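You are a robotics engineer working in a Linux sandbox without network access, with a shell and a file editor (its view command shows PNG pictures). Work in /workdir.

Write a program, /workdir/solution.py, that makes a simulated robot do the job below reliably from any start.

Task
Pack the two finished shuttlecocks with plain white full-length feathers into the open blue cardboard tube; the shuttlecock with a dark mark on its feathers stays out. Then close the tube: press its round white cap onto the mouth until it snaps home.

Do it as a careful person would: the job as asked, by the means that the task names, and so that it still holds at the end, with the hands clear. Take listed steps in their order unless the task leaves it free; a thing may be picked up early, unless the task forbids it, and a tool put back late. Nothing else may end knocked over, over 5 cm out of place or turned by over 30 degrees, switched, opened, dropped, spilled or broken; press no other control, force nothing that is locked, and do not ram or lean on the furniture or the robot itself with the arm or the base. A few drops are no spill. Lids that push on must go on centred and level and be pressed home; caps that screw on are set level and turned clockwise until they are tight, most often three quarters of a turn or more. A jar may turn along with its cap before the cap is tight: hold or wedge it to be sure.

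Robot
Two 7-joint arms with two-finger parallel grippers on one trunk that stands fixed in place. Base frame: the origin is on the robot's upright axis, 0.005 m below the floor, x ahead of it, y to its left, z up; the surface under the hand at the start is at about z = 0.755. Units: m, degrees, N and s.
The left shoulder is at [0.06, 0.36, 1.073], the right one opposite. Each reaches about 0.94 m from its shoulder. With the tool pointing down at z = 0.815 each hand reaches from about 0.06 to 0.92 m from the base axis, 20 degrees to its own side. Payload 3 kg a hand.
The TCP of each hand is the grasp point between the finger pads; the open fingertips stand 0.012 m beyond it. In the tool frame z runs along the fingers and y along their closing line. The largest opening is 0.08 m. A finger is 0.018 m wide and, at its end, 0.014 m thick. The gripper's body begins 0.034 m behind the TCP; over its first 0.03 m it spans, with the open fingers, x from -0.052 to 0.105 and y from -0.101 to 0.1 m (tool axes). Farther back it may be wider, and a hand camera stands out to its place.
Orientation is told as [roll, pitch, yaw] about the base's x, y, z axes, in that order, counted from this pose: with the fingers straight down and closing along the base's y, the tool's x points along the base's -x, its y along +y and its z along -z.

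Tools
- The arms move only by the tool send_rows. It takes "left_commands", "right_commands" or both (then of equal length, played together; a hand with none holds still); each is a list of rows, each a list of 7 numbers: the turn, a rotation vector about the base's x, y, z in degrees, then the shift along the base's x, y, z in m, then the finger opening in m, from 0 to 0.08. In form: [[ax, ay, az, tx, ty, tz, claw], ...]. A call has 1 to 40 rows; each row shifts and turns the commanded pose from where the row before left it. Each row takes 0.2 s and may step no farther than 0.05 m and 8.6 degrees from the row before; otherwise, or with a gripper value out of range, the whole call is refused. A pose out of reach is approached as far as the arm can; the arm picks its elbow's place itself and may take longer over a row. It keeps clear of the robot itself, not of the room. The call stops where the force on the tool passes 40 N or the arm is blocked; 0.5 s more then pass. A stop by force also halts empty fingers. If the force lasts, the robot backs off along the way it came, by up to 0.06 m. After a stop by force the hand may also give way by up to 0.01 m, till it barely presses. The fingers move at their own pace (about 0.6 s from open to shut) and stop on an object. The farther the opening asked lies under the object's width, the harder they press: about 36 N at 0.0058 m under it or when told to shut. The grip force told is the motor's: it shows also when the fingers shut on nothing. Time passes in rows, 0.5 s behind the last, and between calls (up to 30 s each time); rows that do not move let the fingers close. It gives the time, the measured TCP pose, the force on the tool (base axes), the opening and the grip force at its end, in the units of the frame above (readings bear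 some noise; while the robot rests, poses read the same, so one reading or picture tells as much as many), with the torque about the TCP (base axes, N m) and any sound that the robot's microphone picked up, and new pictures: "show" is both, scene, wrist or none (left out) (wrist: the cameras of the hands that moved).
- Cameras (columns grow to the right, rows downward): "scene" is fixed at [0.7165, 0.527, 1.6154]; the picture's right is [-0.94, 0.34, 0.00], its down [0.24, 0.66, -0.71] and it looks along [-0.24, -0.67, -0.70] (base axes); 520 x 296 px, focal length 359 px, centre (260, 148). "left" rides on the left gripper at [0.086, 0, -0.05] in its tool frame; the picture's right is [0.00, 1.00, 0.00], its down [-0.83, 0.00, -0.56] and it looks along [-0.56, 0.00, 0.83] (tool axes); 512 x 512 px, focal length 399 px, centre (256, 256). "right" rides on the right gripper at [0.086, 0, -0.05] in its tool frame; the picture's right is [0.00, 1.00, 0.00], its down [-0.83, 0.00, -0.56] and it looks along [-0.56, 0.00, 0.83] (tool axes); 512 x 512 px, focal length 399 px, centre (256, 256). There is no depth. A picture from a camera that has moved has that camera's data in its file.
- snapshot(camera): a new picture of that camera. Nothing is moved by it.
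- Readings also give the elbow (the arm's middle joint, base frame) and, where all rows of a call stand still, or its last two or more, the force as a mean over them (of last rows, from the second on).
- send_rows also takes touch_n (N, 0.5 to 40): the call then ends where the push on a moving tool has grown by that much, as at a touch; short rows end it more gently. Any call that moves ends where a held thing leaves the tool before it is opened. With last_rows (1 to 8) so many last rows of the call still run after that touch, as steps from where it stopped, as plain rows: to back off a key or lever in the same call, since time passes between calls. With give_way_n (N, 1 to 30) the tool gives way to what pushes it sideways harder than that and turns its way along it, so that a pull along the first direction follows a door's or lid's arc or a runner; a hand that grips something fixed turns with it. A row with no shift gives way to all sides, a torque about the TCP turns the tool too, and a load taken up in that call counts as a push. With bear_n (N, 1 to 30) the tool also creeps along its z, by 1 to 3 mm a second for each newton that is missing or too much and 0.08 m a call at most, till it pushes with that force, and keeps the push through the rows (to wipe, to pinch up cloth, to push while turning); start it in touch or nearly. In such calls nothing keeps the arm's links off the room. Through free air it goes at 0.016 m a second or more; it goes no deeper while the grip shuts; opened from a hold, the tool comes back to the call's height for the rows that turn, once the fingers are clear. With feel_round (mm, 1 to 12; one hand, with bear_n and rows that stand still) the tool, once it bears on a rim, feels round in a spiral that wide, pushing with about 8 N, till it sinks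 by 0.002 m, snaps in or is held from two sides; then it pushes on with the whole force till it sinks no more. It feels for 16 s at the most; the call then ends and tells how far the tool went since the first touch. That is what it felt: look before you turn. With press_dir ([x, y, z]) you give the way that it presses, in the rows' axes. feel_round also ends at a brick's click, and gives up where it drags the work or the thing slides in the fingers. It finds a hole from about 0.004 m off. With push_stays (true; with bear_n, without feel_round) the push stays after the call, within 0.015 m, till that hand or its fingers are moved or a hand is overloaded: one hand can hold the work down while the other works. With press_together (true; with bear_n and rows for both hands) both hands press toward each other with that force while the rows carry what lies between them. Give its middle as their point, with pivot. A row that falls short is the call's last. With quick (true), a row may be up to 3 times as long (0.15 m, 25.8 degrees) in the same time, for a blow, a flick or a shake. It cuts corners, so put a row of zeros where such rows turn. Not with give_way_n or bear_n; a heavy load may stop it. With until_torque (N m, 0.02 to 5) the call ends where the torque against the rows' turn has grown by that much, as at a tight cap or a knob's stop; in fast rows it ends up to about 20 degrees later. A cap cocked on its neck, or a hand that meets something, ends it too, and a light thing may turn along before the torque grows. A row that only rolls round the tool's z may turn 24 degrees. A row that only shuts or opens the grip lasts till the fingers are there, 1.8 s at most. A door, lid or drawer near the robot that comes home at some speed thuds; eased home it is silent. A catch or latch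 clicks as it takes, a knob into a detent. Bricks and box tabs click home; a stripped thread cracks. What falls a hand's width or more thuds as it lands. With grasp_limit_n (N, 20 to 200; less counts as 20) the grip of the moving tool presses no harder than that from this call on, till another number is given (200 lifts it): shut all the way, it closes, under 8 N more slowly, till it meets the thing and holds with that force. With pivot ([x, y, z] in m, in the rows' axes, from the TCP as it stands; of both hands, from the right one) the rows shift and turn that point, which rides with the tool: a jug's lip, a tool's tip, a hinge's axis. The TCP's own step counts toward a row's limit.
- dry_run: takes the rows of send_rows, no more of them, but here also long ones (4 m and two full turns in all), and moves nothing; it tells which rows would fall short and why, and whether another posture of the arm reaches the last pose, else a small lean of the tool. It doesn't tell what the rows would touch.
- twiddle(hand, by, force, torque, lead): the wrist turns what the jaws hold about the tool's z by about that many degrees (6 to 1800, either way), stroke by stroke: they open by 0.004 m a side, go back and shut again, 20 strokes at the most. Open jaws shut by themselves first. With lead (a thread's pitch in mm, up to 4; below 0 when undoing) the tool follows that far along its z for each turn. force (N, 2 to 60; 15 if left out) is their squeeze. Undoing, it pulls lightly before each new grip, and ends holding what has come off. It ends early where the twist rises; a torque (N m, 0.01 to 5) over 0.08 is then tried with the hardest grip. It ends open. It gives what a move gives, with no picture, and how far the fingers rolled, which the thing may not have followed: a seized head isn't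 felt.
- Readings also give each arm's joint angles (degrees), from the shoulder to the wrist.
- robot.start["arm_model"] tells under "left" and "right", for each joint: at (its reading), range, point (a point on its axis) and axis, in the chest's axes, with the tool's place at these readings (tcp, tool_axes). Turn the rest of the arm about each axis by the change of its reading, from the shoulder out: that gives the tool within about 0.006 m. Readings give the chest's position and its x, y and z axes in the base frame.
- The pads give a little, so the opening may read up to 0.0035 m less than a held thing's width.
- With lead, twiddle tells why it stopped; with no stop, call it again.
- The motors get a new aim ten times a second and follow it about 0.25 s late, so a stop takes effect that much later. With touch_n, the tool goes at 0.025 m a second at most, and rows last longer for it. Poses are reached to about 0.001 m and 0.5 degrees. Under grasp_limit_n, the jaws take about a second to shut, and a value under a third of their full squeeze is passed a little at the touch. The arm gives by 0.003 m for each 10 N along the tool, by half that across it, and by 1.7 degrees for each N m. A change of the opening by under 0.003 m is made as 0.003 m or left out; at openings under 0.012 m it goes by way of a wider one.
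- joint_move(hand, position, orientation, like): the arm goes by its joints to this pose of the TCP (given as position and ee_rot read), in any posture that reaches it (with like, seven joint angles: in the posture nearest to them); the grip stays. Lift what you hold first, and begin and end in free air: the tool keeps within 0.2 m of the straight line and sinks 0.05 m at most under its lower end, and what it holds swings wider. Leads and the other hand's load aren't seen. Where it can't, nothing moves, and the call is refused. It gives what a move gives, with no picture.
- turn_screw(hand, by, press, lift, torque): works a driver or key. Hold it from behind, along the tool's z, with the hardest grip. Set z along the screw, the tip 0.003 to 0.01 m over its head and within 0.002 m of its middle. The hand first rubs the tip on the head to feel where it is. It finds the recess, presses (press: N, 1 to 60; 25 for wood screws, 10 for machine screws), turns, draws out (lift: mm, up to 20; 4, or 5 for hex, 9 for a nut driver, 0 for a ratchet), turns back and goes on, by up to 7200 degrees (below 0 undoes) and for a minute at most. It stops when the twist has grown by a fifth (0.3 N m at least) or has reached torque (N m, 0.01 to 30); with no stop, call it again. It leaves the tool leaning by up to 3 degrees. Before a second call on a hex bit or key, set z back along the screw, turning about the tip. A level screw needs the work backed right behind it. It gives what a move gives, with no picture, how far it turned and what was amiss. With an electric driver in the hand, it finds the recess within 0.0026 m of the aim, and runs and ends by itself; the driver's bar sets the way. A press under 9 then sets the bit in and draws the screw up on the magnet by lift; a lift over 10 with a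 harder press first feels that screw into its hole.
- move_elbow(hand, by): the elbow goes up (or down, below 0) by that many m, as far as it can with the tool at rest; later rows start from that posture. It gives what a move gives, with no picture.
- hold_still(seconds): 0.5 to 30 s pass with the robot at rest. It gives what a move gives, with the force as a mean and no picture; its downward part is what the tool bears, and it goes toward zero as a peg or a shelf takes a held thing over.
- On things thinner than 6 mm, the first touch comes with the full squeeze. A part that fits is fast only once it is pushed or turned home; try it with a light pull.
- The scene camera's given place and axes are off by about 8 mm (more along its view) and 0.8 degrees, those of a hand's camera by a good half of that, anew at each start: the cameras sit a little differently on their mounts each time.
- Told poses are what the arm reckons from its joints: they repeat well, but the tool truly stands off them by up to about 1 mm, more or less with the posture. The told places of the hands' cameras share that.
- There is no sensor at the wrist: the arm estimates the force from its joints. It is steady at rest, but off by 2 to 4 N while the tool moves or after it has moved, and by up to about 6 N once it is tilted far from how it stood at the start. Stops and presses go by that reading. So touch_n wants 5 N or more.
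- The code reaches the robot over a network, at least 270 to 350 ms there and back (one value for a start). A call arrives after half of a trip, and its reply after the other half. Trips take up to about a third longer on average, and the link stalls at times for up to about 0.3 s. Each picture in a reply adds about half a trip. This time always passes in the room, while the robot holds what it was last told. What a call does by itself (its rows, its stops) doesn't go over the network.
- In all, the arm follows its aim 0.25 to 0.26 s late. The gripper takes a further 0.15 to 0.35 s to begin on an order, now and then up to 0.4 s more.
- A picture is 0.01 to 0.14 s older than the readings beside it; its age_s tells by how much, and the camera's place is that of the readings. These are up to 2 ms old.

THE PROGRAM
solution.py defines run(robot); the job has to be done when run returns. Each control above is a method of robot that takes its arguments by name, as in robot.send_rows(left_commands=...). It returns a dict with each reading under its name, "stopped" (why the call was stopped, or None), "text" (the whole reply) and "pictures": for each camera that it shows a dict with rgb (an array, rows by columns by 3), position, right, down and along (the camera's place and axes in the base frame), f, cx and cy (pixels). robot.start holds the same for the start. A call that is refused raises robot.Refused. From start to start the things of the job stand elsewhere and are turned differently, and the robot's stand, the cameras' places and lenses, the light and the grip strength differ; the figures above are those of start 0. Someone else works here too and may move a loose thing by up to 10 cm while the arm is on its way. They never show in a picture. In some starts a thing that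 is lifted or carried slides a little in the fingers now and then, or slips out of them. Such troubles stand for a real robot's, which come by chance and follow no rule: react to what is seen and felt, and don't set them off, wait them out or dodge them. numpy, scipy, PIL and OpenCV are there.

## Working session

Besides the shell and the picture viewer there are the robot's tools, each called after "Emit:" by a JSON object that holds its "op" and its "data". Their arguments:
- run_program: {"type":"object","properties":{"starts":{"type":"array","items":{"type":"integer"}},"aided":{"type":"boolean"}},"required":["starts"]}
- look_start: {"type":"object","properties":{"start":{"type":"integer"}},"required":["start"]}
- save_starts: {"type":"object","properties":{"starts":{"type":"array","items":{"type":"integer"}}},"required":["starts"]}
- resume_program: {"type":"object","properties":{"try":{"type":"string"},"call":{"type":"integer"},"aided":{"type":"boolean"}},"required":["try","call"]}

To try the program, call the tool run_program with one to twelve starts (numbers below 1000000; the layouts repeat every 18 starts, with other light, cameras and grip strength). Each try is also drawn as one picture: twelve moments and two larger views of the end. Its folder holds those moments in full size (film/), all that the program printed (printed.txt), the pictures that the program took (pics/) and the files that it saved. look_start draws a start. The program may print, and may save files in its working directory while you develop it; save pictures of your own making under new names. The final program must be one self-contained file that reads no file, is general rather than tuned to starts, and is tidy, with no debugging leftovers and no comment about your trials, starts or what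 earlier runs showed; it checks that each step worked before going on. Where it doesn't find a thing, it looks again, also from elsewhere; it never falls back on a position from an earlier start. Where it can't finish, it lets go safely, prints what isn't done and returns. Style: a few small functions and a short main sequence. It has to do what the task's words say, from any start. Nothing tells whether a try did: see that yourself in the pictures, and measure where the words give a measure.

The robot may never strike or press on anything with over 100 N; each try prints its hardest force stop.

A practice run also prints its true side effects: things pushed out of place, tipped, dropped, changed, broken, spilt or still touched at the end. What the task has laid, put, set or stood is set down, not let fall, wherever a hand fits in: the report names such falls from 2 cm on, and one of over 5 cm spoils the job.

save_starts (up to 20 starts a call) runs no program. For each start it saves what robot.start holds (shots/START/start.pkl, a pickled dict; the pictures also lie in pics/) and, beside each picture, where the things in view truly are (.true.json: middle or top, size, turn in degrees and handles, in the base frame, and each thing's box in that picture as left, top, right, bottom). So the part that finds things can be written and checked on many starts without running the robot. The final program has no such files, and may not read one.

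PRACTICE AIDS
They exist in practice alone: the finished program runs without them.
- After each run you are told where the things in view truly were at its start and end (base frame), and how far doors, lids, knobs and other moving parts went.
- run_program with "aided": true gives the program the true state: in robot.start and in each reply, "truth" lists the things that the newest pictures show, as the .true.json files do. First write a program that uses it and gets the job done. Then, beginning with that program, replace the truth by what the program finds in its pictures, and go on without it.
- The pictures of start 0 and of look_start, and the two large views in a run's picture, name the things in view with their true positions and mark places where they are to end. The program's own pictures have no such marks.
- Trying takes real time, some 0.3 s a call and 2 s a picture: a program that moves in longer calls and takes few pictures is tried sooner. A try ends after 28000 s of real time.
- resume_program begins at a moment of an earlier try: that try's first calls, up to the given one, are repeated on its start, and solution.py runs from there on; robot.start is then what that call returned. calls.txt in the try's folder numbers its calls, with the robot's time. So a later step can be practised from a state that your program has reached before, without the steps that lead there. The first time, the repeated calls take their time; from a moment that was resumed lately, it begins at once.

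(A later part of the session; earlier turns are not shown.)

```bash
cd /workdir; cat src/*.py > solution.py; awk 'length>120' solution.py | head; python3 -c "import solution"; wc -l solution.py; cat solution.py | sed -n 1,420p
```

```text
1154 solution.py
"""Pack the plain shuttlecocks into the blue tube, then press the cap on until it snaps."""
from collections import namedtuple
from contextlib import suppress
from itertools import product

import cv2
import numpy as np
from scipy.ndimage import gaussian_filter, gaussian_filter1d, map_coordinates, maximum_filter
from scipy.optimize import least_squares
from scipy.spatial.transform import Rotation
from scipy.stats import siegelslopes

SHUTTLECOCKS = 2
MOST_SETBACKS = 10
ROUGH_BENCH_HEIGHT = 0.755

# Sizes of the things (m).
TUBE_RADIUS, TUBE_HEIGHT, COLLAR_HEIGHT = 0.0365, 0.23, 0.018
CAP_RADIUS, CAP_HEIGHT = 0.0397, 0.014
SKIRT_RADIUS, CORK_RADIUS, SHUTTLE_HEIGHT = 0.0325, 0.0135, 0.085
FEATHERS_MIDDLE, CORK_MIDDLE = 0.018, 0.067  # under the feathers' tips
GRIP_DEPTH, GRIP_WIDTH = 0.012, 0.063  # deep enough for the pads to bear on the skirt's side, not on its rim
TRAY_HEIGHT = 0.04
LYING_TILT = 74.5  # degrees between a fallen shuttlecock's axis and the vertical
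LYING_HEIGHT = 0.0265  # of the middle of its feathers

# Shapes as stacks of circles: (depth under the top, radius).
TUBE_SHAPE = [(0, TUBE_RADIUS), (TUBE_HEIGHT, TUBE_RADIUS)]
COLLAR_SHAPE = [(0, TUBE_RADIUS), (COLLAR_HEIGHT, TUBE_RADIUS)]
BAND_SHAPE = [(COLLAR_HEIGHT, 0.03665), (0.0295, 0.03665)]
CAP_SHAPE = [(0, CAP_RADIUS - 0.001), (0.001, CAP_RADIUS), (CAP_HEIGHT, CAP_RADIUS)]
CAP_FACE = [(0, CAP_RADIUS), (0, 0)]
CAP_HOLLOW = [(0, 0.037)]
CAP_MIDDLE = [(0, 0.7 * CAP_RADIUS), (0, 0)]
CAP_RIM = [(0, CAP_RADIUS - 0.0015), (0, CAP_RADIUS - 0.0065)]
FEATHERS = [(0.002, SKIRT_RADIUS), (0.032, 0.0215)]
CORK = [(0.06, 0), (0.06, CORK_RADIUS), (0.073, CORK_RADIUS), (0.083, 0.007)]
CORK_BAND = [(0.0635, CORK_RADIUS), (0.0675, CORK_RADIUS)]

# The hand in its tool frame (m).
OPEN = 0.08
FINGER_GAP = 0.0035  # kept under fingertips that slide over the bench
FINGERTIPS = np.array([[0.008, -0.031, 0.012], [0.008, 0.031, 0.012]])
PAD_TIP_EDGES = np.array([[0.0075, -0.044, 0.0109], [0.0075, 0.044, 0.0109]])
PAD_INNER_CORNERS = np.array([[-0.0056, -0.04, 0.0122], [-0.0056, 0.04, 0.0122]])
HAND_BALLS = np.array(  # x, y, z, radius: fingers, palm, camera, flange
    [(0, side * y, z, r) for side in (-1, 1) for y, z, r in ((0.046, 0.001, 0.011), (0.055, -0.025, 0.014))]
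    + [(0, y, z, 0.03) for y in np.linspace(-0.078, 0.078, 7) for z in (-0.058, -0.095)]
    + [(-0.035, 0, -0.063, 0.025), (0.095, 0, -0.069, 0.021), (0.055, 0, -0.085, 0.015)]
    + [(-0.05, y, -0.133, 0.025) for y in (-0.05, 0.05)] + [(0, 0, z, 0.05) for z in (-0.14, -0.19, -0.25)])

# The arm (m): from the TCP to the wrist, its two links, and how near and far the wrist works from the shoulder.
WRIST_BACK, WRIST_ASIDE, UPPER_ARM, FOREARM = 0.207, 0.088, 0.327, 0.393
FOLDED, STRETCHED = 0.3, 0.712

# Where the left hand looks over the bench from, and where it waits: x, y, z, pitch, yaw. The right one mirrors them.
VANTAGES = [(0.5, 0.13, 1.22, 12, 0), (0.6, 0.33, 1.16, 5, -25), (0.47, 0.03, 1.13, 25, 0), (0.74, 0.3, 1.12, 0, -80),
            (0.68, 0.05, 1.12, 0, -20)]
WAITING = (0.42, 0.49, 1.2, -10, -50)

# Places on the bench between the arms where a fallen thing can be laid anew: x, y.
WORK_SPOTS = [(x, y) for x in (0.55, 0.63) for y in (-0.1, -0.04, 0.02, 0.08, 0.14, 0.2)]

UP = np.array([0.0, 0.0, 1.0])

Pose = namedtuple("Pose", "point pitch yaw")
# Kinds: tube, cap, and a standing or lying shuttlecock. A fallen cap may lie upturned, or askew on the tube.
Thing = namedtuple("Thing", "kind top axis score upturned askew", defaults=[UP, 0.0, False, False])


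class Setback(Exception):
    """A step did not go as planned."""


# ---------------------------------------------------------------- geometry

def tool_axes(pitch, yaw, roll=0.0):
    """The tool's x, y and z as columns."""
    return Rotation.from_euler("xyz", [roll, pitch, yaw], degrees=True).as_matrix() * [-1, 1, -1]


def heading(yaw):
    return np.array([np.cos(np.radians(yaw)), np.sin(np.radians(yaw)), 0.0])


def bearing(vector):
    return np.degrees(np.arctan2(vector[1], vector[0]))


def unit(vectors):
    return vectors / np.linalg.norm(vectors, axis=-1, keepdims=True)


def apart(first, second):
    """Distance between two points as seen from above."""
    return np.linalg.norm((first - second)[..., :2], axis=-1)


def at_height(pose, height):
    return pose._replace(point=np.append(pose.point[:2], height))


def backed(pose, by):
    """A pose drawn back along the fingers."""
    return pose._replace(point=pose.point - by * tool_axes(pose.pitch, pose.yaw)[:, 2])


def spokes(count, axis=UP):
    """Unit vectors spread evenly round an axis."""
    first = unit(np.cross(axis, np.eye(3)[np.argmin(np.abs(axis))]))
    angles = np.linspace(0, 2 * np.pi, count, endpoint=False)[:, None]
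    return np.cos(angles) * first + np.sin(angles) * np.cross(axis, first)


# ---------------------------------------------------------------- cameras

def blobs(mask, least=30):
    """Pixels (column, row) of each connected patch, the largest first."""
    _, labels, stats, _ = cv2.connectedComponentsWithStats(mask.astype(np.uint8))
    order = 1 + np.argsort(-stats[1:, cv2.CC_STAT_AREA])
    return [np.argwhere(labels == k)[:, ::-1] for k in order[:6] if stats[k, cv2.CC_STAT_AREA] >= least]


def opened(mask, size):
    return cv2.morphologyEx(mask.astype(np.uint8), cv2.MORPH_OPEN, np.ones((size, size))) > 0


def grown(mask, by):
    return cv2.distanceTransform((~mask).astype(np.uint8), cv2.DIST_L2, 5) <= by


def hull_mask(pixels, shape):
    return cv2.fillConvexPoly(np.zeros(shape, np.uint8), cv2.convexHull(pixels.reshape(-1, 2).astype(np.int32)), 1) > 0


def ramp(values, zero, one):
    return np.clip((values - zero) / (one - zero), 0, 1)


def sample(image, pixels):
    """The image's values at fractional pixels; 0 outside it."""
    return map_coordinates(image, [pixels[..., 1] - 0.5, pixels[..., 0] - 0.5], output=float, order=1)


class View:
    """One picture of a hand camera, with its colours judged against the cream bench.

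    `mount` corrects the told camera by a shift in its own axes and a roll. `fingertips` are two points
    that bound the picture's lower corners, where the fingers show.
    """

    def __init__(self, picture, mount, bench_colour, fingertips):
        told = np.column_stack([picture["right"], picture["down"], picture["along"]])
        self.eye = picture["position"] + told @ mount[:3]
        self.axes = told @ Rotation.from_rotvec([0, 0, mount[3]]).as_matrix()
        self.focal, self.centre = picture["f"], np.array([picture["cx"], picture["cy"]], float)
        self.rgb = np.asarray(picture["rgb"], np.float32)
        (left, top), (right, _) = np.maximum(self.project(fingertips), 0).astype(int)
        self.free = np.ones(self.rgb.shape[:2], bool)
        self.free[top:, :left] = self.free[top:, right:] = False

        colour = (cv2.GaussianBlur(self.rgb, (0, 0), 1.2) + 4) / (bench_colour + 4)
        red, green, blue = np.moveaxis(np.log(colour), 2, 0)
        cool, pink = blue - (red + green) / 2, red - green
        self.light = colour.mean(axis=2)
        self.blue = blue - red > 0.6
        self.red = pink > 0.55
        self.brown = (red - blue > 0.35) & (green - blue > 0.25 * (red - blue))
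        self.tube = opened(grown(self.blue, 8), 37)
        self.bluish = ramp(cool, 0.16, 0.28) * ~self.tube
        self.wall = (cool > 0.095) & (cool < 0.25) & (pink < -0.04) & self.free
        self.bench = (np.abs(cool) < 0.04) & (np.abs(cool + pink) < 0.025) & self.free
        self.white = (ramp(cool + 0.9 * pink, 0.012, 0.028) * ramp(cool, 0.015, 0.03) * ramp(cool - pink, 0.17, 0.14)
                      * ramp(pink, 0.03, 0.015) * (self.light > 0.4) * self.free * ~self.tube)

    def project(self, points):
        local = (points - self.eye) @ self.axes
        return self.centre + self.focal * local[..., :2] / np.maximum(local[..., 2:], 1e-3)

    def scale(self, point):
        """Pixels per metre at a point."""
        return self.focal / max((point - self.eye) @ self.axes[:, 2], 0.03)

    def on_level(self, pixels, height):
        """Where the rays through pixels come down to a height."""
        rays = np.insert(pixels - self.centre, 2, self.focal, axis=-1) @ self.axes.T
        return self.eye + rays * (height - self.eye[2]) / np.minimum(rays[..., 2:], -1)

    def within(self, pixels, margin=2):
        return np.all((pixels > margin) & (pixels < 2 * self.centre - margin), axis=-1)


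def main_colour(picture):
    """The colour that fills most of the middle of a picture."""
    logs = np.log(cv2.blur(np.asarray(picture["rgb"], np.float32), (5, 5))[150:330, 130:380].reshape(-1, 3) + 4)
    light = logs.mean(axis=1, keepdims=True)
    return np.exp(np.median(logs - light, axis=0) + np.median(light)) - 4


def falling_edge(profile):
    """Fractional index of the steepest fall in a profile."""
    fall = -np.diff(gaussian_filter1d(profile, 0.7))
    weight = np.maximum(fall - 0.4 * fall.max(), 1e-9) * (np.abs(np.arange(len(fall)) - fall.argmax()) <= 2)
    return 1 + weight @ np.arange(len(fall)) / weight.sum()


def pad_marks(half):
    """Innermost column and top row of the black finger pad in the right half of a picture."""
    dark = cv2.GaussianBlur(half, (0, 0), 1.5) < 0.6 * np.median(half[300:, :100])
    dark[:310] = dark[:, :90] = False
    for pad in blobs(opened(dark, 7), 3000):
        left, top, _, height = cv2.boundingRect(pad.astype(np.int32))
        if top > 310 and left > 90 and 80 < height < 130:
            column = min(falling_edge(half[top + k:top + k + 7, left - 6:left + 7].mean(0)) for k in range(20, 34, 3))
            row = falling_edge(half[top - 6:top + 7, left + 18:left + 38].mean(1))
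            return left - 6 + column, top - 6 + row
    return None


def fit_mount(picture, tcp, axes):
    """The camera's error on its mount, from where the open pads show in its picture."""
    light = np.asarray(picture["rgb"], float).max(axis=2)
    middle = light.shape[1] // 2
    left, right = pad_marks(light[:, middle - 1::-1]), pad_marks(light[:, middle:])
    if left is None or right is None:
        return None
    told = np.column_stack([picture["right"], picture["down"], picture["along"]])
    marks = (tcp + np.vstack([PAD_INNER_CORNERS, PAD_TIP_EDGES]) @ axes.T - picture["position"]) @ told
    seen = np.array([-left[0], right[0], left[1] - picture["cy"], right[1] - picture["cy"]]) / picture["f"]

    def misfit(mount):
        local = (marks - mount[:3]) @ Rotation.from_rotvec([0, 0, mount[3]]).as_matrix()
        return local[range(4), [0, 0, 1, 1]] / local[:, 2] - seen

    mount = least_squares(misfit, np.zeros(4)).x
    return mount if abs(mount[3]) < 0.02 and np.linalg.norm(mount[:3]) < 0.03 else None


# ---------------------------------------------------------------- outlines of round things

def best(things):
    return max(things, key=lambda thing: thing.score)


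def circles(thing, shape, count):
    return np.array([thing.top - depth * thing.axis + radius * spokes(count, thing.axis) for depth, radius in shape])


def covered(view, thing, shape):
    """Mask of the pixels that a thing covers."""
    return hull_mask(view.project(circles(thing, shape, 36)), view.light.shape)


def outline(view, thing, shape):
    """Points spread along a thing's silhouette, and its outward normals in the picture."""
    points = circles(thing, shape, 120).reshape(-1, 3)
    order = cv2.convexHull(view.project(points).astype(np.float32), returnPoints=False)[:, 0]
    hull = points[np.append(order, order[0])]
    run = np.append(0, np.cumsum(np.linalg.norm(np.diff(hull, axis=0), axis=1)))
    points = np.column_stack([np.interp(np.arange(160) / 160 * run[-1], run, values) for values in hull.T])
    tangents = view.project(np.roll(points, -1, 0)) - view.project(np.roll(points, 1, 0))
    return points, unit(tangents[:, ::-1] * [1, -1])


def find_edges(view, thing, shape, colour, reach):
    """The sharpest changes of colour near a silhouette; with a colour mask, only where that colour ends."""
    points, normals = outline(view, thing, shape)
    reach = max(2.0, reach * view.scale(thing.top))
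    steps = np.arange(-reach - 4, reach + 4.1, 0.25)
    lines = view.project(points)[:, None] + normals[:, None] * steps[:, None]
    slopes = np.array([gaussian_filter(sample(view.rgb[..., k], lines), (1, 3), order=(0, 1)) for k in range(3)])
    change = (np.linalg.norm(slopes, axis=0) / 2 + np.abs(slopes[2] - slopes[0])) * (np.abs(steps) <= reach)
    if colour is not None:
        leaving = -15 * gaussian_filter1d(sample(colour, lines), 6, order=1)
        change *= (np.abs(steps - steps[leaving.argmax(axis=1), None]) <= 3) & (leaving.max(axis=1)[:, None] > 0.6)
    edges = lines[np.arange(len(lines)), change.argmax(axis=1)]
    return points, normals, edges, (change.max(axis=1) > 0.5) & view.within(edges, 5)


def fit_outline(view, thing, parts, reaches, hidden=None):
    """Refine a thing's place and lean; its score is the share of its first part's outline that is borne out."""
    upright, stiffness = thing.axis, 200 if thing.kind == "tube" else 20
    for reach in reaches:
        found = [find_edges(view, thing, shape, colour, reach) for shape, colour in parts]
        points, normals, edges, clear = map(np.concatenate, zip(*found))
        if hidden is not None:
            clear &= sample(hidden, edges) + sample(hidden, view.project(points)) == 0
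        if clear.sum() < 30:
            return thing._replace(score=0.0)
        slack = max(0.5, 0.1 * reach * view.scale(thing.top))

        def misfit(change):
            turn = np.append(change[3:], 0)
            moved = view.project(points + change[:3] + np.cross(turn, points - thing.top))
            lean = thing.axis + np.cross(turn, thing.axis) - upright
            off_edge = np.sum((moved - edges) * normals, axis=1)
            return np.concatenate([np.arcsinh(off_edge / slack) * clear, stiffness * lean])

        fit = least_squares(misfit, np.zeros(5), x_scale=[0.001] * 3 + [0.02] * 2, max_nfev=25)
        axis = unit(thing.axis + np.cross(np.append(fit.x[3:], 0), thing.axis))
        score = np.mean(clear[:160] & (np.abs(fit.fun[:160]) < 1.3))
        thing = thing._replace(top=thing.top + fit.x[:3], axis=axis, score=score)
    return thing


def fit_cap(view, cap, reach=0.0):
    """The best fit of the cap's outline, tried from several places along the line of sight over the ground."""
    ahead = heading(bearing(cap.top - view.eye))
    guesses = [cap._replace(top=cap.top + shift * ahead + rise * UP)
               for shift in np.arange(-reach, reach + 0.001, 0.004) for rise in (-0.0015, 0.0015)]
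    parts = [(CAP_HOLLOW, None), (CAP_SHAPE, None)]
    return best(fit_outline(view, guess, model, (0.003, 0.002, 0.001, 0.0005))
                for guess in guesses for model in ([parts, parts[1:]] if cap.upturned else [parts[1:]]))


def fit_leaning_cap(view, cap):
    """The same for a cap that may lean any way; level unless a lean fits clearly better."""
    level = fit_cap(view, cap, 0.004)
    if level.score > 0.9:
        return level
    leaning = best(fit_cap(view, cap._replace(axis=axis), 0.004) for axis in unit(UP + 0.3 * spokes(6)))
    return leaning if leaning.score > level.score + 0.1 else level


def fit_tube(view, mouth, hidden=None, capped=False):
    """The best fit of the tube's collar and the blue band under it, tried at `mouth` and at every brown patch."""
    collar, band = (COLLAR_SHAPE, view.brown), (BAND_SHAPE, view.blue)
    parts = [band, collar] if capped else [collar, band]
    middles = [np.array(cv2.minEnclosingCircle(patch.astype(np.float32))[0]) for patch in blobs(view.brown, 1500)]
    guesses = [mouth] + [view.on_level(middle, mouth[2] - 0.009) + 0.009 * UP for middle in middles]
    fits = [fit_outline(view, Thing("tube", guess), parts, (0.012, 0.004, 0.0015, 0.0007), hidden)
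            for guess in guesses]
    return best(fit._replace(score=fit.score * (abs(fit.top[2] - mouth[2]) < 0.05)) for fit in fits)


def tube_foot(view, bench):
    """Roughly where the tube stands, from the lowest of its blue; None if it does not show."""
    patches = blobs(opened(view.blue, 7), 500)
    if not patches:
        return None
    spots = view.on_level(patches[0], bench + 0.025)
    nearest = spots[apart(spots, view.eye).argmin()]
    return nearest + TUBE_RADIUS * heading(bearing(nearest - view.eye)) - 0.025 * UP


def tube_has_moved(view, tube):
    blue = opened(view.blue, 15)
    stray = blue & ~grown(covered(view, tube, TUBE_SHAPE), 0.012 * view.scale(tube.top))
    return stray.sum() > max(300, 0.1 * blue.sum())


# ---------------------------------------------------------------- finding the cap and the shuttlecocks

AROUND, GAPS, WHITE, BAND = 1, 2, 3, 4


def quads(view, thing, shape):
    """The facets of a shape as quadrilaterals in the picture."""
    rings = view.project(circles(thing, shape, 24))
    turned = np.roll(rings, 1, axis=1)
    return np.stack([rings[:-1], turned[:-1], turned[1:], rings[1:]], axis=2).reshape(-1, 4, 2)


def draw(view, thing):
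    """How a thing would look: the corner of its patch in the picture, and that patch painted with its parts."""
    layers = [(WHITE, quads(view, thing, CAP_FACE))]
    if thing.kind != "cap":
        facing = spokes(24, thing.axis) @ unit(view.eye - thing.top) > 0.1
        layers = [(GAPS, quads(view, thing, CORK)), (WHITE, quads(view, thing, CORK[:2])),
                  (BAND, quads(view, thing, CORK_BAND)[facing]), (WHITE, quads(view, thing, FEATHERS))]
    pixels = np.concatenate([facets.reshape(-1, 2) for _, facets in layers]).clip(-200, 800).astype(np.float32)
    margin = int(0.007 * view.scale(thing.top)) + 2
    corner = np.floor(pixels.min(axis=0)).astype(int) - margin
    paint = np.zeros((np.ceil(pixels.max(axis=0)).astype(int) + margin - corner)[::-1], np.uint8)
    for part, facets in [(GAPS, [cv2.convexHull(pixels)[:, 0]])] + layers:
        for facet in facets:
            cv2.fillConvexPoly(paint, np.round((facet - corner - 0.5) * 16).astype(np.int32), part, shift=4)
    paint[grown(paint > 0, margin) & (paint == 0)] = AROUND
    return corner, paint


def cut(image, corner, shape):
    """A patch of an image, filled with 0 beyond its borders."""
    return cv2.warpAffine(image.astype(np.float32), np.column_stack([np.eye(2), -corner]), tuple(shape[::-1]))


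def match(view, thing, reach):
    """Slide a thing over the bench to where the picture looks most like it."""
    corner, paint = draw(view, thing)
    span = int(reach * view.scale(thing.top)) + 1

    def share(image, part):
        weights = (paint == part) / max(np.sum(paint == part), 0.005 * paint.size)
        window = cut(image, corner - span, np.add(paint.shape, 2 * span))
        return cv2.matchTemplate(window, weights.astype(np.float32), cv2.TM_CCORR)

    plain = view.free - view.white
    scores = share(view.white, WHITE) + share(plain, AROUND) - 0.5 * share(view.free, AROUND) - 0.5
    scores += 0.3 * share(view.bluish, BAND) - 0.3 * (thing.kind != "cap") * (share(view.white, GAPS) - 0.4)
    _, score, _, shift = cv2.minMaxLoc(scores)
    waist = thing.top - 0.055 * thing.axis * (thing.kind != "cap")
    slide = view.on_level(view.project(waist) + shift - span, waist[2]) - waist
    return thing._replace(top=thing.top + slide, score=score)


def is_wanted(view, thing):
    """Is a match the smooth round cap, or a finished shuttlecock with no dark mark on its feathers?"""
    pixels = quads(view, thing, np.linspace(*(CAP_MIDDLE if thing.kind == "cap" else FEATHERS), 6)).mean(axis=1)
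    if thing.score < 0.55 or sample(view.free & ~view.blue, pixels).mean() < 0.85:
        return False
    blurred = cv2.GaussianBlur(view.light, (0, 0), 0.0015 * view.scale(thing.top) + 1)
    roughness = np.median(sample(np.abs(view.light / blurred - 1), pixels)) / (0.005 + 2e-6 * view.scale(thing.top))
    if thing.kind == "cap":
        return thing.score + 0.5 * fit_cap(view, thing).score - 0.15 * roughness > 0.85
    light = sample(view.light, pixels)
    marked = np.mean((light < 0.5 * np.median(light)) & (sample(view.free & ~view.blue, pixels) == 1)) > 0.035
    corner, paint = draw(view, thing)
    band = cut(view.bluish, corner, paint.shape)[paint == BAND]
    band_hidden = band.size < (max(100, 0.008 * paint.size) if thing.kind == "standing" else 0.004 * paint.size)
    return roughness > 1 and not marked and (band.sum() > 0.2 * band.size or band_hidden and thing.score > 0.65)
```

```bash
cd /workdir; sed -n 420,800p solution.py
```

```text
    return roughness > 1 and not marked and (band.sum() > 0.2 * band.size or band_hidden and thing.score > 0.65)


def is_upturned(view, cap):
    """A cap that lies hollow side up is darker just inside its rim."""
    fit = fit_cap(view, Thing("cap", cap.top))
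    rim, inside = sample(view.rgb.mean(axis=2), view.project(circles(fit, CAP_RIM, 36)))
    return np.mean(inside < 0.88 * rim) > 0.4


def white_middle(thing):
    return thing.top - (thing.kind != "cap") * FEATHERS_MIDDLE * thing.axis


def footing(thing):
    """The x and y at which a thing's weight rests."""
    return (thing.top - CORK_MIDDLE * thing.axis)[:2]


def lying(middle, yaw):
    """A shuttlecock on its side, given by the middle of its feathers and the way they point."""
    axis = -tool_axes(LYING_TILT, yaw)[:, 2]
    return Thing("lying", middle + FEATHERS_MIDDLE * axis, axis)


def guesses_at(view, pixel, bench):
    """The cap, a standing and a lying shuttlecock that would each show as a white patch round a pixel."""
    feathers = view.on_level(pixel, bench + SHUTTLE_HEIGHT - FEATHERS_MIDDLE)
    return [Thing("cap", view.on_level(pixel, bench + CAP_HEIGHT)),
            Thing("standing", feathers + FEATHERS_MIDDLE * UP),
            lying(view.on_level(pixel, bench + LYING_HEIGHT), 0)]


def refine(view, thing):
    for reach, turns in ((0.035, range(0, 360, 20)), (0.012, range(-15, 16, 5)), (0.004, (-2, 0, 2))):
        turned = [lying(white_middle(thing), bearing(thing.axis) + turn) for turn in turns]
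        thing = best(match(view, guess, reach) for guess in (turned if thing.kind == "lying" else [thing]))
    return thing._replace(upturned=thing.kind == "cap" and thing.score > 0.5 and is_upturned(view, thing))


def bench_grid(height, step):
    return np.stack(np.meshgrid(np.arange(0.25, 1.0, step), np.arange(-0.7, 0.7, step), [height]), axis=-1)[:, :, 0]


def find_things(view, bench, expected=()):
    """The cap and the plain shuttlecocks in a view, sought where expected and at white patches of their size."""
    pixels = view.project(bench_grid(bench + 0.04, 0.004))
    white = sample(view.white, pixels)
    spots = gaussian_filter(white, 4) - gaussian_filter(white, 14)
    seeds = pixels[(spots == maximum_filter(spots, 17)) & (spots > 0.2)]
    top = hull_mask(np.vstack(blobs(opened(view.bench, 7), 2000) or [[0, 0]]), view.light.shape)
    found = [refine(view, guess) for seed in seeds for guess in guesses_at(view, seed, bench)]
    found = [thing for thing in found if sample(top, view.project(np.array([[*footing(thing), bench]]))).all()]
    kept = []
    for thing in sorted(found + [refine(view, thing) for thing in expected], key=lambda thing: -thing.score):
        others = [view.on_level(view.project(white_middle(other)), white_middle(thing)[2]) for other in kept]
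        if all(apart(white_middle(thing), other) > 0.04 for other in others) and is_wanted(view, thing):
            kept.append(thing)
    return kept


def lies_alike(thing, other):
    return (np.linalg.norm(thing.top - other.top) < 0.012 and np.linalg.norm(thing.axis - other.axis) < 0.08
            and thing.upturned == other.upturned)


def distinct(things):
    """One of each group of findings that show the same thing, the best first."""
    kept = []
    for thing in sorted(things, key=lambda thing: -thing.score):
        if all(np.linalg.norm(thing.top - other.top) > 0.05 for other in kept):
            kept.append(thing)
    return kept


def find_fixtures(views, bench):
    """The red tray and the wall behind the bench as upright columns: x, y, top, radius."""
    grid = bench_grid(bench, 0.01).reshape(-1, 3)
    tray = edge = np.zeros(len(grid), bool)
    for view in views:
        tray = tray | (sample(opened(view.red, 3), view.project(grid + TRAY_HEIGHT / 2 * UP)) > 0.9)
        wall_behind = sample(view.wall, view.project(grid + [0.02, 0, 0]))
        edge = edge | (sample(view.bench, view.project(grid)) * wall_behind > 0.9)
    columns = [(x, y, bench + TRAY_HEIGHT, 0.005) for x, y, _ in grid[tray]]
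    if edge.sum() > 20:
        slope, offset = siegelslopes(grid[edge, 0], grid[edge, 1])
        columns.append((*([offset + 0.03, 0] + 50 * unit(np.array([1, -slope]))), 3.0, 50.0))
    return columns


# ---------------------------------------------------------------- the arms

class Arm:
    """One arm with its gripper and camera."""

    def __init__(self, robot, side):
        self.robot, self.side, self.reply = robot, side, robot.start
        self.shoulder = np.add(robot.start["chest position"], robot.start["arm_model"][side]["point"][0])
        self.claw, self.widest = OPEN, self.width
        self.gripped_at = None
        self.heard_snap = False
        self.bench_colour = None
        self.mounts = []
        self.calibrate(robot.start["pictures"][side])

    @property
    def tcp(self):
        return np.array(self.reply[self.side + "_position"])

    @property
    def pose(self):
        return Pose(self.tcp, *self.reply[self.side + "_ee_rot"][1:])

    @property
    def axes(self):
        roll, pitch, yaw = self.reply[self.side + "_ee_rot"]
        return tool_axes(pitch, yaw, roll)

    @property
    def width(self):
        return self.reply[self.side + "_width"]

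    @property
    def holding(self):
        return self.width > self.claw + 0.005

    @property
    def wide_open(self):
        return self.claw == OPEN and self.width > self.widest - 0.00005

    def on_own_side(self, x, y, z, pitch, yaw):
        side = np.sign(self.shoulder[1])
        return Pose(np.array([x, side * y, z]), pitch, side * yaw)

    def calibrate(self, picture):
        """Every picture that shows the open pads well adds to the camera's calibration."""
        mount = fit_mount(picture, self.tcp, self.axes) if self.wide_open else None
        if mount is not None:
            self.mounts.append(mount)

    def look(self):
        """A new view. The first one has to be aimed at the bench, which gives the camera's colour cast."""
        picture = self.robot.snapshot(camera=self.side)["pictures"][self.side]
        self.calibrate(picture)
        if self.bench_colour is None:
            self.bench_colour = main_colour(picture)
        mount = np.median(self.mounts or [np.zeros(4)], axis=0)
        return View(picture, mount, self.bench_colour, self.tcp + FINGERTIPS @ self.axes.T)

    def rows(self, poses, step, swing=7.5):
        """Rows that lead through the poses in straight lines."""
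        rows, last, axes = [], self.pose, self.axes
        for pose in poses:
            angles, shift = np.subtract(pose[1:], last[1:]), pose.point - last.point
            count = int(max(np.linalg.norm(angles) / swing, np.linalg.norm(shift) / step)) + 1
            for part in np.arange(1, count + 1) / count:
                goal = tool_axes(*(last[1:] + part * angles))
                turn, axes = Rotation.from_matrix(goal @ axes.T).as_rotvec(degrees=True), goal
                rows.append([*turn.tolist(), *(shift / count).tolist(), self.claw])
            last = pose
        return rows

    def send(self, rows, **options):
        """Play rows; tells why they stopped early, or None."""
        for first in range(0, len(rows), 40):
            self.reply = self.robot.send_rows(**{self.side + "_commands": rows[first:first + 40]}, **options)
            self.heard_snap |= any("snap" in line for line in self.reply["text"].splitlines() if "heard" in line)
            if self.reply["stopped"]:
                return self.reply["stopped"]
        return None

    def stay(self, count, **options):
        return self.send([[0, 0, 0, 0, 0, 0, self.claw]] * count, **options)

    def shift(self, by, step=0.04, **options):
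        """Shift the hand without turning it; tells why it stopped early, or None."""
        count = int(np.linalg.norm(by) / step) + 1
        return self.send([[0, 0, 0, *(by / count).tolist(), self.claw]] * count, **options)

    def nudge(self, by):
        """A tiny shift, made by a detour since the joints stick and jump over short ways."""
        detour = np.array([0.003, 0.003, 0.004])
        self.send([[0, 0, 0, *shift.tolist(), self.claw] for shift in (by + detour, 0 * by, -detour / 2, -detour / 2)])

    def move(self, *poses, step=0.04):
        """Go through the poses; anything that keeps the hand from the last one is a setback."""
        stopped = self.send(self.rows(poses, step))
        if stopped or np.linalg.norm(self.tcp - poses[-1].point) > 0.005:
            raise Setback(stopped or f"the {self.side} hand fell short")

    def raised(self, pose, height):
        """A pose lifted to at least a height, and drawn in as far as the arm's reach demands."""
        pose = at_height(pose, max(pose.point[2], height))
        inward = heading(bearing(self.shoulder - pose.point))
        return pose._replace(point=pose.point + 1.1 * max(self.stretch(pose) - STRETCHED, 0) * inward)

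    def travel(self, pose, height):
        """Go to a pose by way of a safe height."""
        self.move(*[self.raised(end, height) for end in (self.pose, pose) if end.point[2] < height - 0.002], pose)

    def raise_elbow(self):
        """Undo the elbow's outward drift, which would in time bring the shoulder to its stop."""
        if self.reply[self.side + "_elbow"][2] < self.shoulder[2] + 0.85 * UPPER_ARM:
            self.reply = self.robot.move_elbow(hand=self.side, by=0.1)

    def can_follow(self, *poses):
        report = self.robot.dry_run(**{self.side + "_commands": self.rows(poses, 0.3, 30)})
        return f"{self.side} hand would fall short" not in report

    def set_claw(self, opening):
        self.claw = opening
        self.stay(6, grasp_limit_n=20)

    def open_wide(self):
        """The cap needs the widest opening, which the fingers may stop short of: stroke them until they reach it."""
        self.set_claw(OPEN)
        for _ in range(12):
            if self.wide_open:
                break
            self.set_claw(0.013)
            self.set_claw(OPEN)

    def grip(self, width):
        """Close gently on a thing of about this width."""
        self.set_claw(width - 0.02)
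        self.gripped_at = self.pose
        if abs(self.width - width) > 0.005:
            self.set_claw(OPEN)
            raise Setback("the fingers did not close on the middle of the thing")

    def wrist(self, pose):
        along = tool_axes(pose.pitch, pose.yaw)[:, 2]
        flange = pose.point - WRIST_BACK * along
        inward = self.shoulder - flange
        return flange + WRIST_ASIDE * unit(inward - along * (inward @ along))

    def stretch(self, pose):
        return np.linalg.norm(self.wrist(pose) - self.shoulder)

    def balls(self, pose):
        """Middles and radii of balls that cover the hand and the forearm, with the elbow up."""
        wrist = self.wrist(pose)
        span, inward = np.linalg.norm(self.shoulder - wrist), unit(self.shoulder - wrist)
        bend = np.arccos(np.clip((FOREARM ** 2 + span ** 2 - UPPER_ARM ** 2) / (2 * FOREARM * span), -1, 1))
        forearm = np.cos(bend) * inward + np.sin(bend) * unit(UP - inward * inward[2])
        hand = pose.point + HAND_BALLS[:, :3] @ tool_axes(pose.pitch, pose.yaw).T
        return np.vstack([hand, wrist + np.outer([0, 0.07, 0.14], forearm)]), np.append(HAND_BALLS[:, 3], [0.08] * 3)


# ---------------------------------------------------------------- what is where

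class Cell:
    """Both arms, what they have seen on the bench, and how far the job has come."""

    def __init__(self, robot):
        self.arms = [Arm(robot, "left"), Arm(robot, "right")]  # the one at work comes first
        self.tube = None
        self.mouth_clear = False
        self.things, self.fixtures, self.doubted = [], [], []
        self.packed = self.slipped_at_mouth = 0

    @property
    def bench(self):
        return self.tube.top[2] - TUBE_HEIGHT if self.tube else ROUGH_BENCH_HEIGHT

    @property
    def safe_height(self):
        """Where a hand with a shuttlecock in it passes over the tube."""
        return self.bench + TUBE_HEIGHT + 0.1

    def seen(self, *kinds):
        """Things of these kinds, in that order; those that failed a closer look come last."""
        return sorted((thing for kind in kinds for thing in self.things if thing.kind == kind), key=self.doubts)

    def is_on_tube(self, thing):
        return thing.top[2] > self.tube.top[2] - CAP_HEIGHT

    def doubts(self, thing):
        return sum(apart(thing.top, place) < 0.02 for place in self.doubted)

    def withdraw(self, arm):
        pose = arm.on_own_side(*WAITING)
        if apart(arm.tcp, pose.point) > 0.01:
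            arm.travel(pose, self.safe_height)
            arm.raise_elbow()

    def use(self, arm):
        """Clear the way for one arm."""
        self.arms.sort(key=lambda other: other is not arm)
        self.withdraw(self.arms[1])

    def obstacles(self, target):
        """All that stands on the bench but the target, as upright columns: x, y, top, radius."""
        return np.array([(*thing.top[:2], max(thing.top[2], self.bench + 0.065 * (thing.kind == "lying")), TUBE_RADIUS)
                         for thing in [self.tube] + self.things if thing and thing is not target] + self.fixtures)

    def free_spots(self, target, height):
        columns = self.obstacles(target)
        spots = [np.append(spot, self.bench + height) for spot in WORK_SPOTS]
        return [spot for spot in spots if min(apart(spot, columns[:, :3]) - columns[:, 3]) > 0.07]

    def strain(self, arm, pose, lift, target=None):
        """How awkward it is to take a pose and rise from it to a height; infinite if that cannot be done safely."""
        stretches = [arm.stretch(pose), arm.stretch(at_height(pose, lift))]
        if max(stretches) > STRETCHED or min(stretches) < FOLDED:
            return np.inf
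        columns = np.array([(0, 0, self.bench, 10.0), *self.obstacles(target)])
        middles, radii = arm.balls(pose)
        beside = np.maximum(apart(middles[:, None], columns[:, :3]) - columns[:, 3], 0)
        gaps = np.hypot(beside, np.maximum(middles[:, 2:] - columns[:, 2], 0)) - radii[:, None]
        gaps[:4, apart(pose.point, columns[:, :3]) < columns[:, 3]] = 1  # the fingers may near what is under them
        if gaps.min() < 0.003:
            return np.inf
        twist = (pose.yaw - bearing(pose.point - arm.shoulder)) / 90
        return (abs(pose.pitch) / 40 + (pose.yaw / 90) ** 2 / 2 + twist ** 2 * (0.5 + abs(pose.pitch) / 10)
                + ramp(max(stretches), 0.69, 0.72) + ramp(min(stretches), 0.38, 0.3)
                + 2 * ramp(gaps.min(), 0.03, 0) ** 2)

    def stance(self, arm, point, pitch, lift, target=None):
        """The pose at a point with the turn of the hand that strains least."""
        poses = [Pose(point, pitch, bearing(point - arm.shoulder) + twist) for twist in range(-90, 91, 10)]
        return min(poses, key=lambda pose: self.strain(arm, pose, lift, target))


def see_tube(view, mouth):
    """The tube near a place, the cap if it lies on it, and whether the mouth is clear."""
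    cap = match(view, match(view, Thing("cap", mouth + 0.008 * UP), 0.04), 0.01)
    cap = fit_leaning_cap(view, cap) if cap.score > 0.4 else None
    if cap and cap.score > 0.6:
        tube = fit_tube(view, np.append(cap.top[:2], mouth[2]), grown(covered(view, cap, CAP_SHAPE), 5), capped=True)
        if tube.score > 0.15 and apart(cap.top, tube.top) < TUBE_RADIUS and -0.003 < cap.top[2] - tube.top[2] < 0.02:
            return tube, cap._replace(askew=not is_seated(cap, tube, slack=0.0015)), False
    tube = fit_tube(view, mouth)
    if tube.score < 0.4:
        return None, None, False
    return tube, None, view.white[covered(view, tube, COLLAR_SHAPE)].mean() < 0.15


def inspect_tube(cell, views):
    """Look closely at the tube where the views show it, from several sides if need be; tells whether it was found."""
    foot = tube_foot(max(views, key=lambda view: view.blue.sum()), cell.bench)
    if foot is None:
        return False
    mouth = foot + TUBE_HEIGHT * UP
    for aside in (0, 60, -60):
        poses = [(arm, backed(Pose(mouth, pitch, bearing(mouth - arm.shoulder) + aside), 0.11))
                 for arm in cell.arms for pitch in (-15, -30)]
        arm, pose = min(poses, key=lambda option: max(abs(option[0].stretch(option[1]) - 0.52), 0.17))
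        if aside and arm.stretch(pose) > STRETCHED:
            continue
        cell.use(arm)
        arm.travel(pose, pose.point[2])
        tube, cap, cell.mouth_clear = see_tube(arm.look(), mouth)
        if tube:
            cell.tube, cell.things = tube._replace(axis=UP), [cap._replace(score=2.0)] if cap else []
            return True
    return False


def survey(cell):
    """Look over the bench, from more places if need be, until all that the job still needs has been found."""
    views, searched, tube_found = [], 0, False
    for vantage in VANTAGES:
        for arm in list(cell.arms):
            pose = arm.on_own_side(*vantage)
            if cell.strain(arm, pose, pose.point[2]) < np.inf:
                cell.use(arm)
                arm.travel(pose, cell.safe_height)
                views.append(arm.look())
        tube_found = tube_found or inspect_tube(cell, views[-2:])
        cell.fixtures = find_fixtures(views, cell.bench)
        if tube_found:
            found = [thing for view in views[searched:] for thing in find_things(view, cell.bench)]
            cell.things, searched = distinct(cell.things + found), len(views)
            sure = [thing.kind for thing in cell.things if not cell.doubts(thing)]
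            if "cap" in sure and len(sure) - sure.count("cap") >= SHUTTLECOCKS - cell.packed:
                return
    if not tube_found:
        raise Setback("the tube is nowhere to be seen")
```

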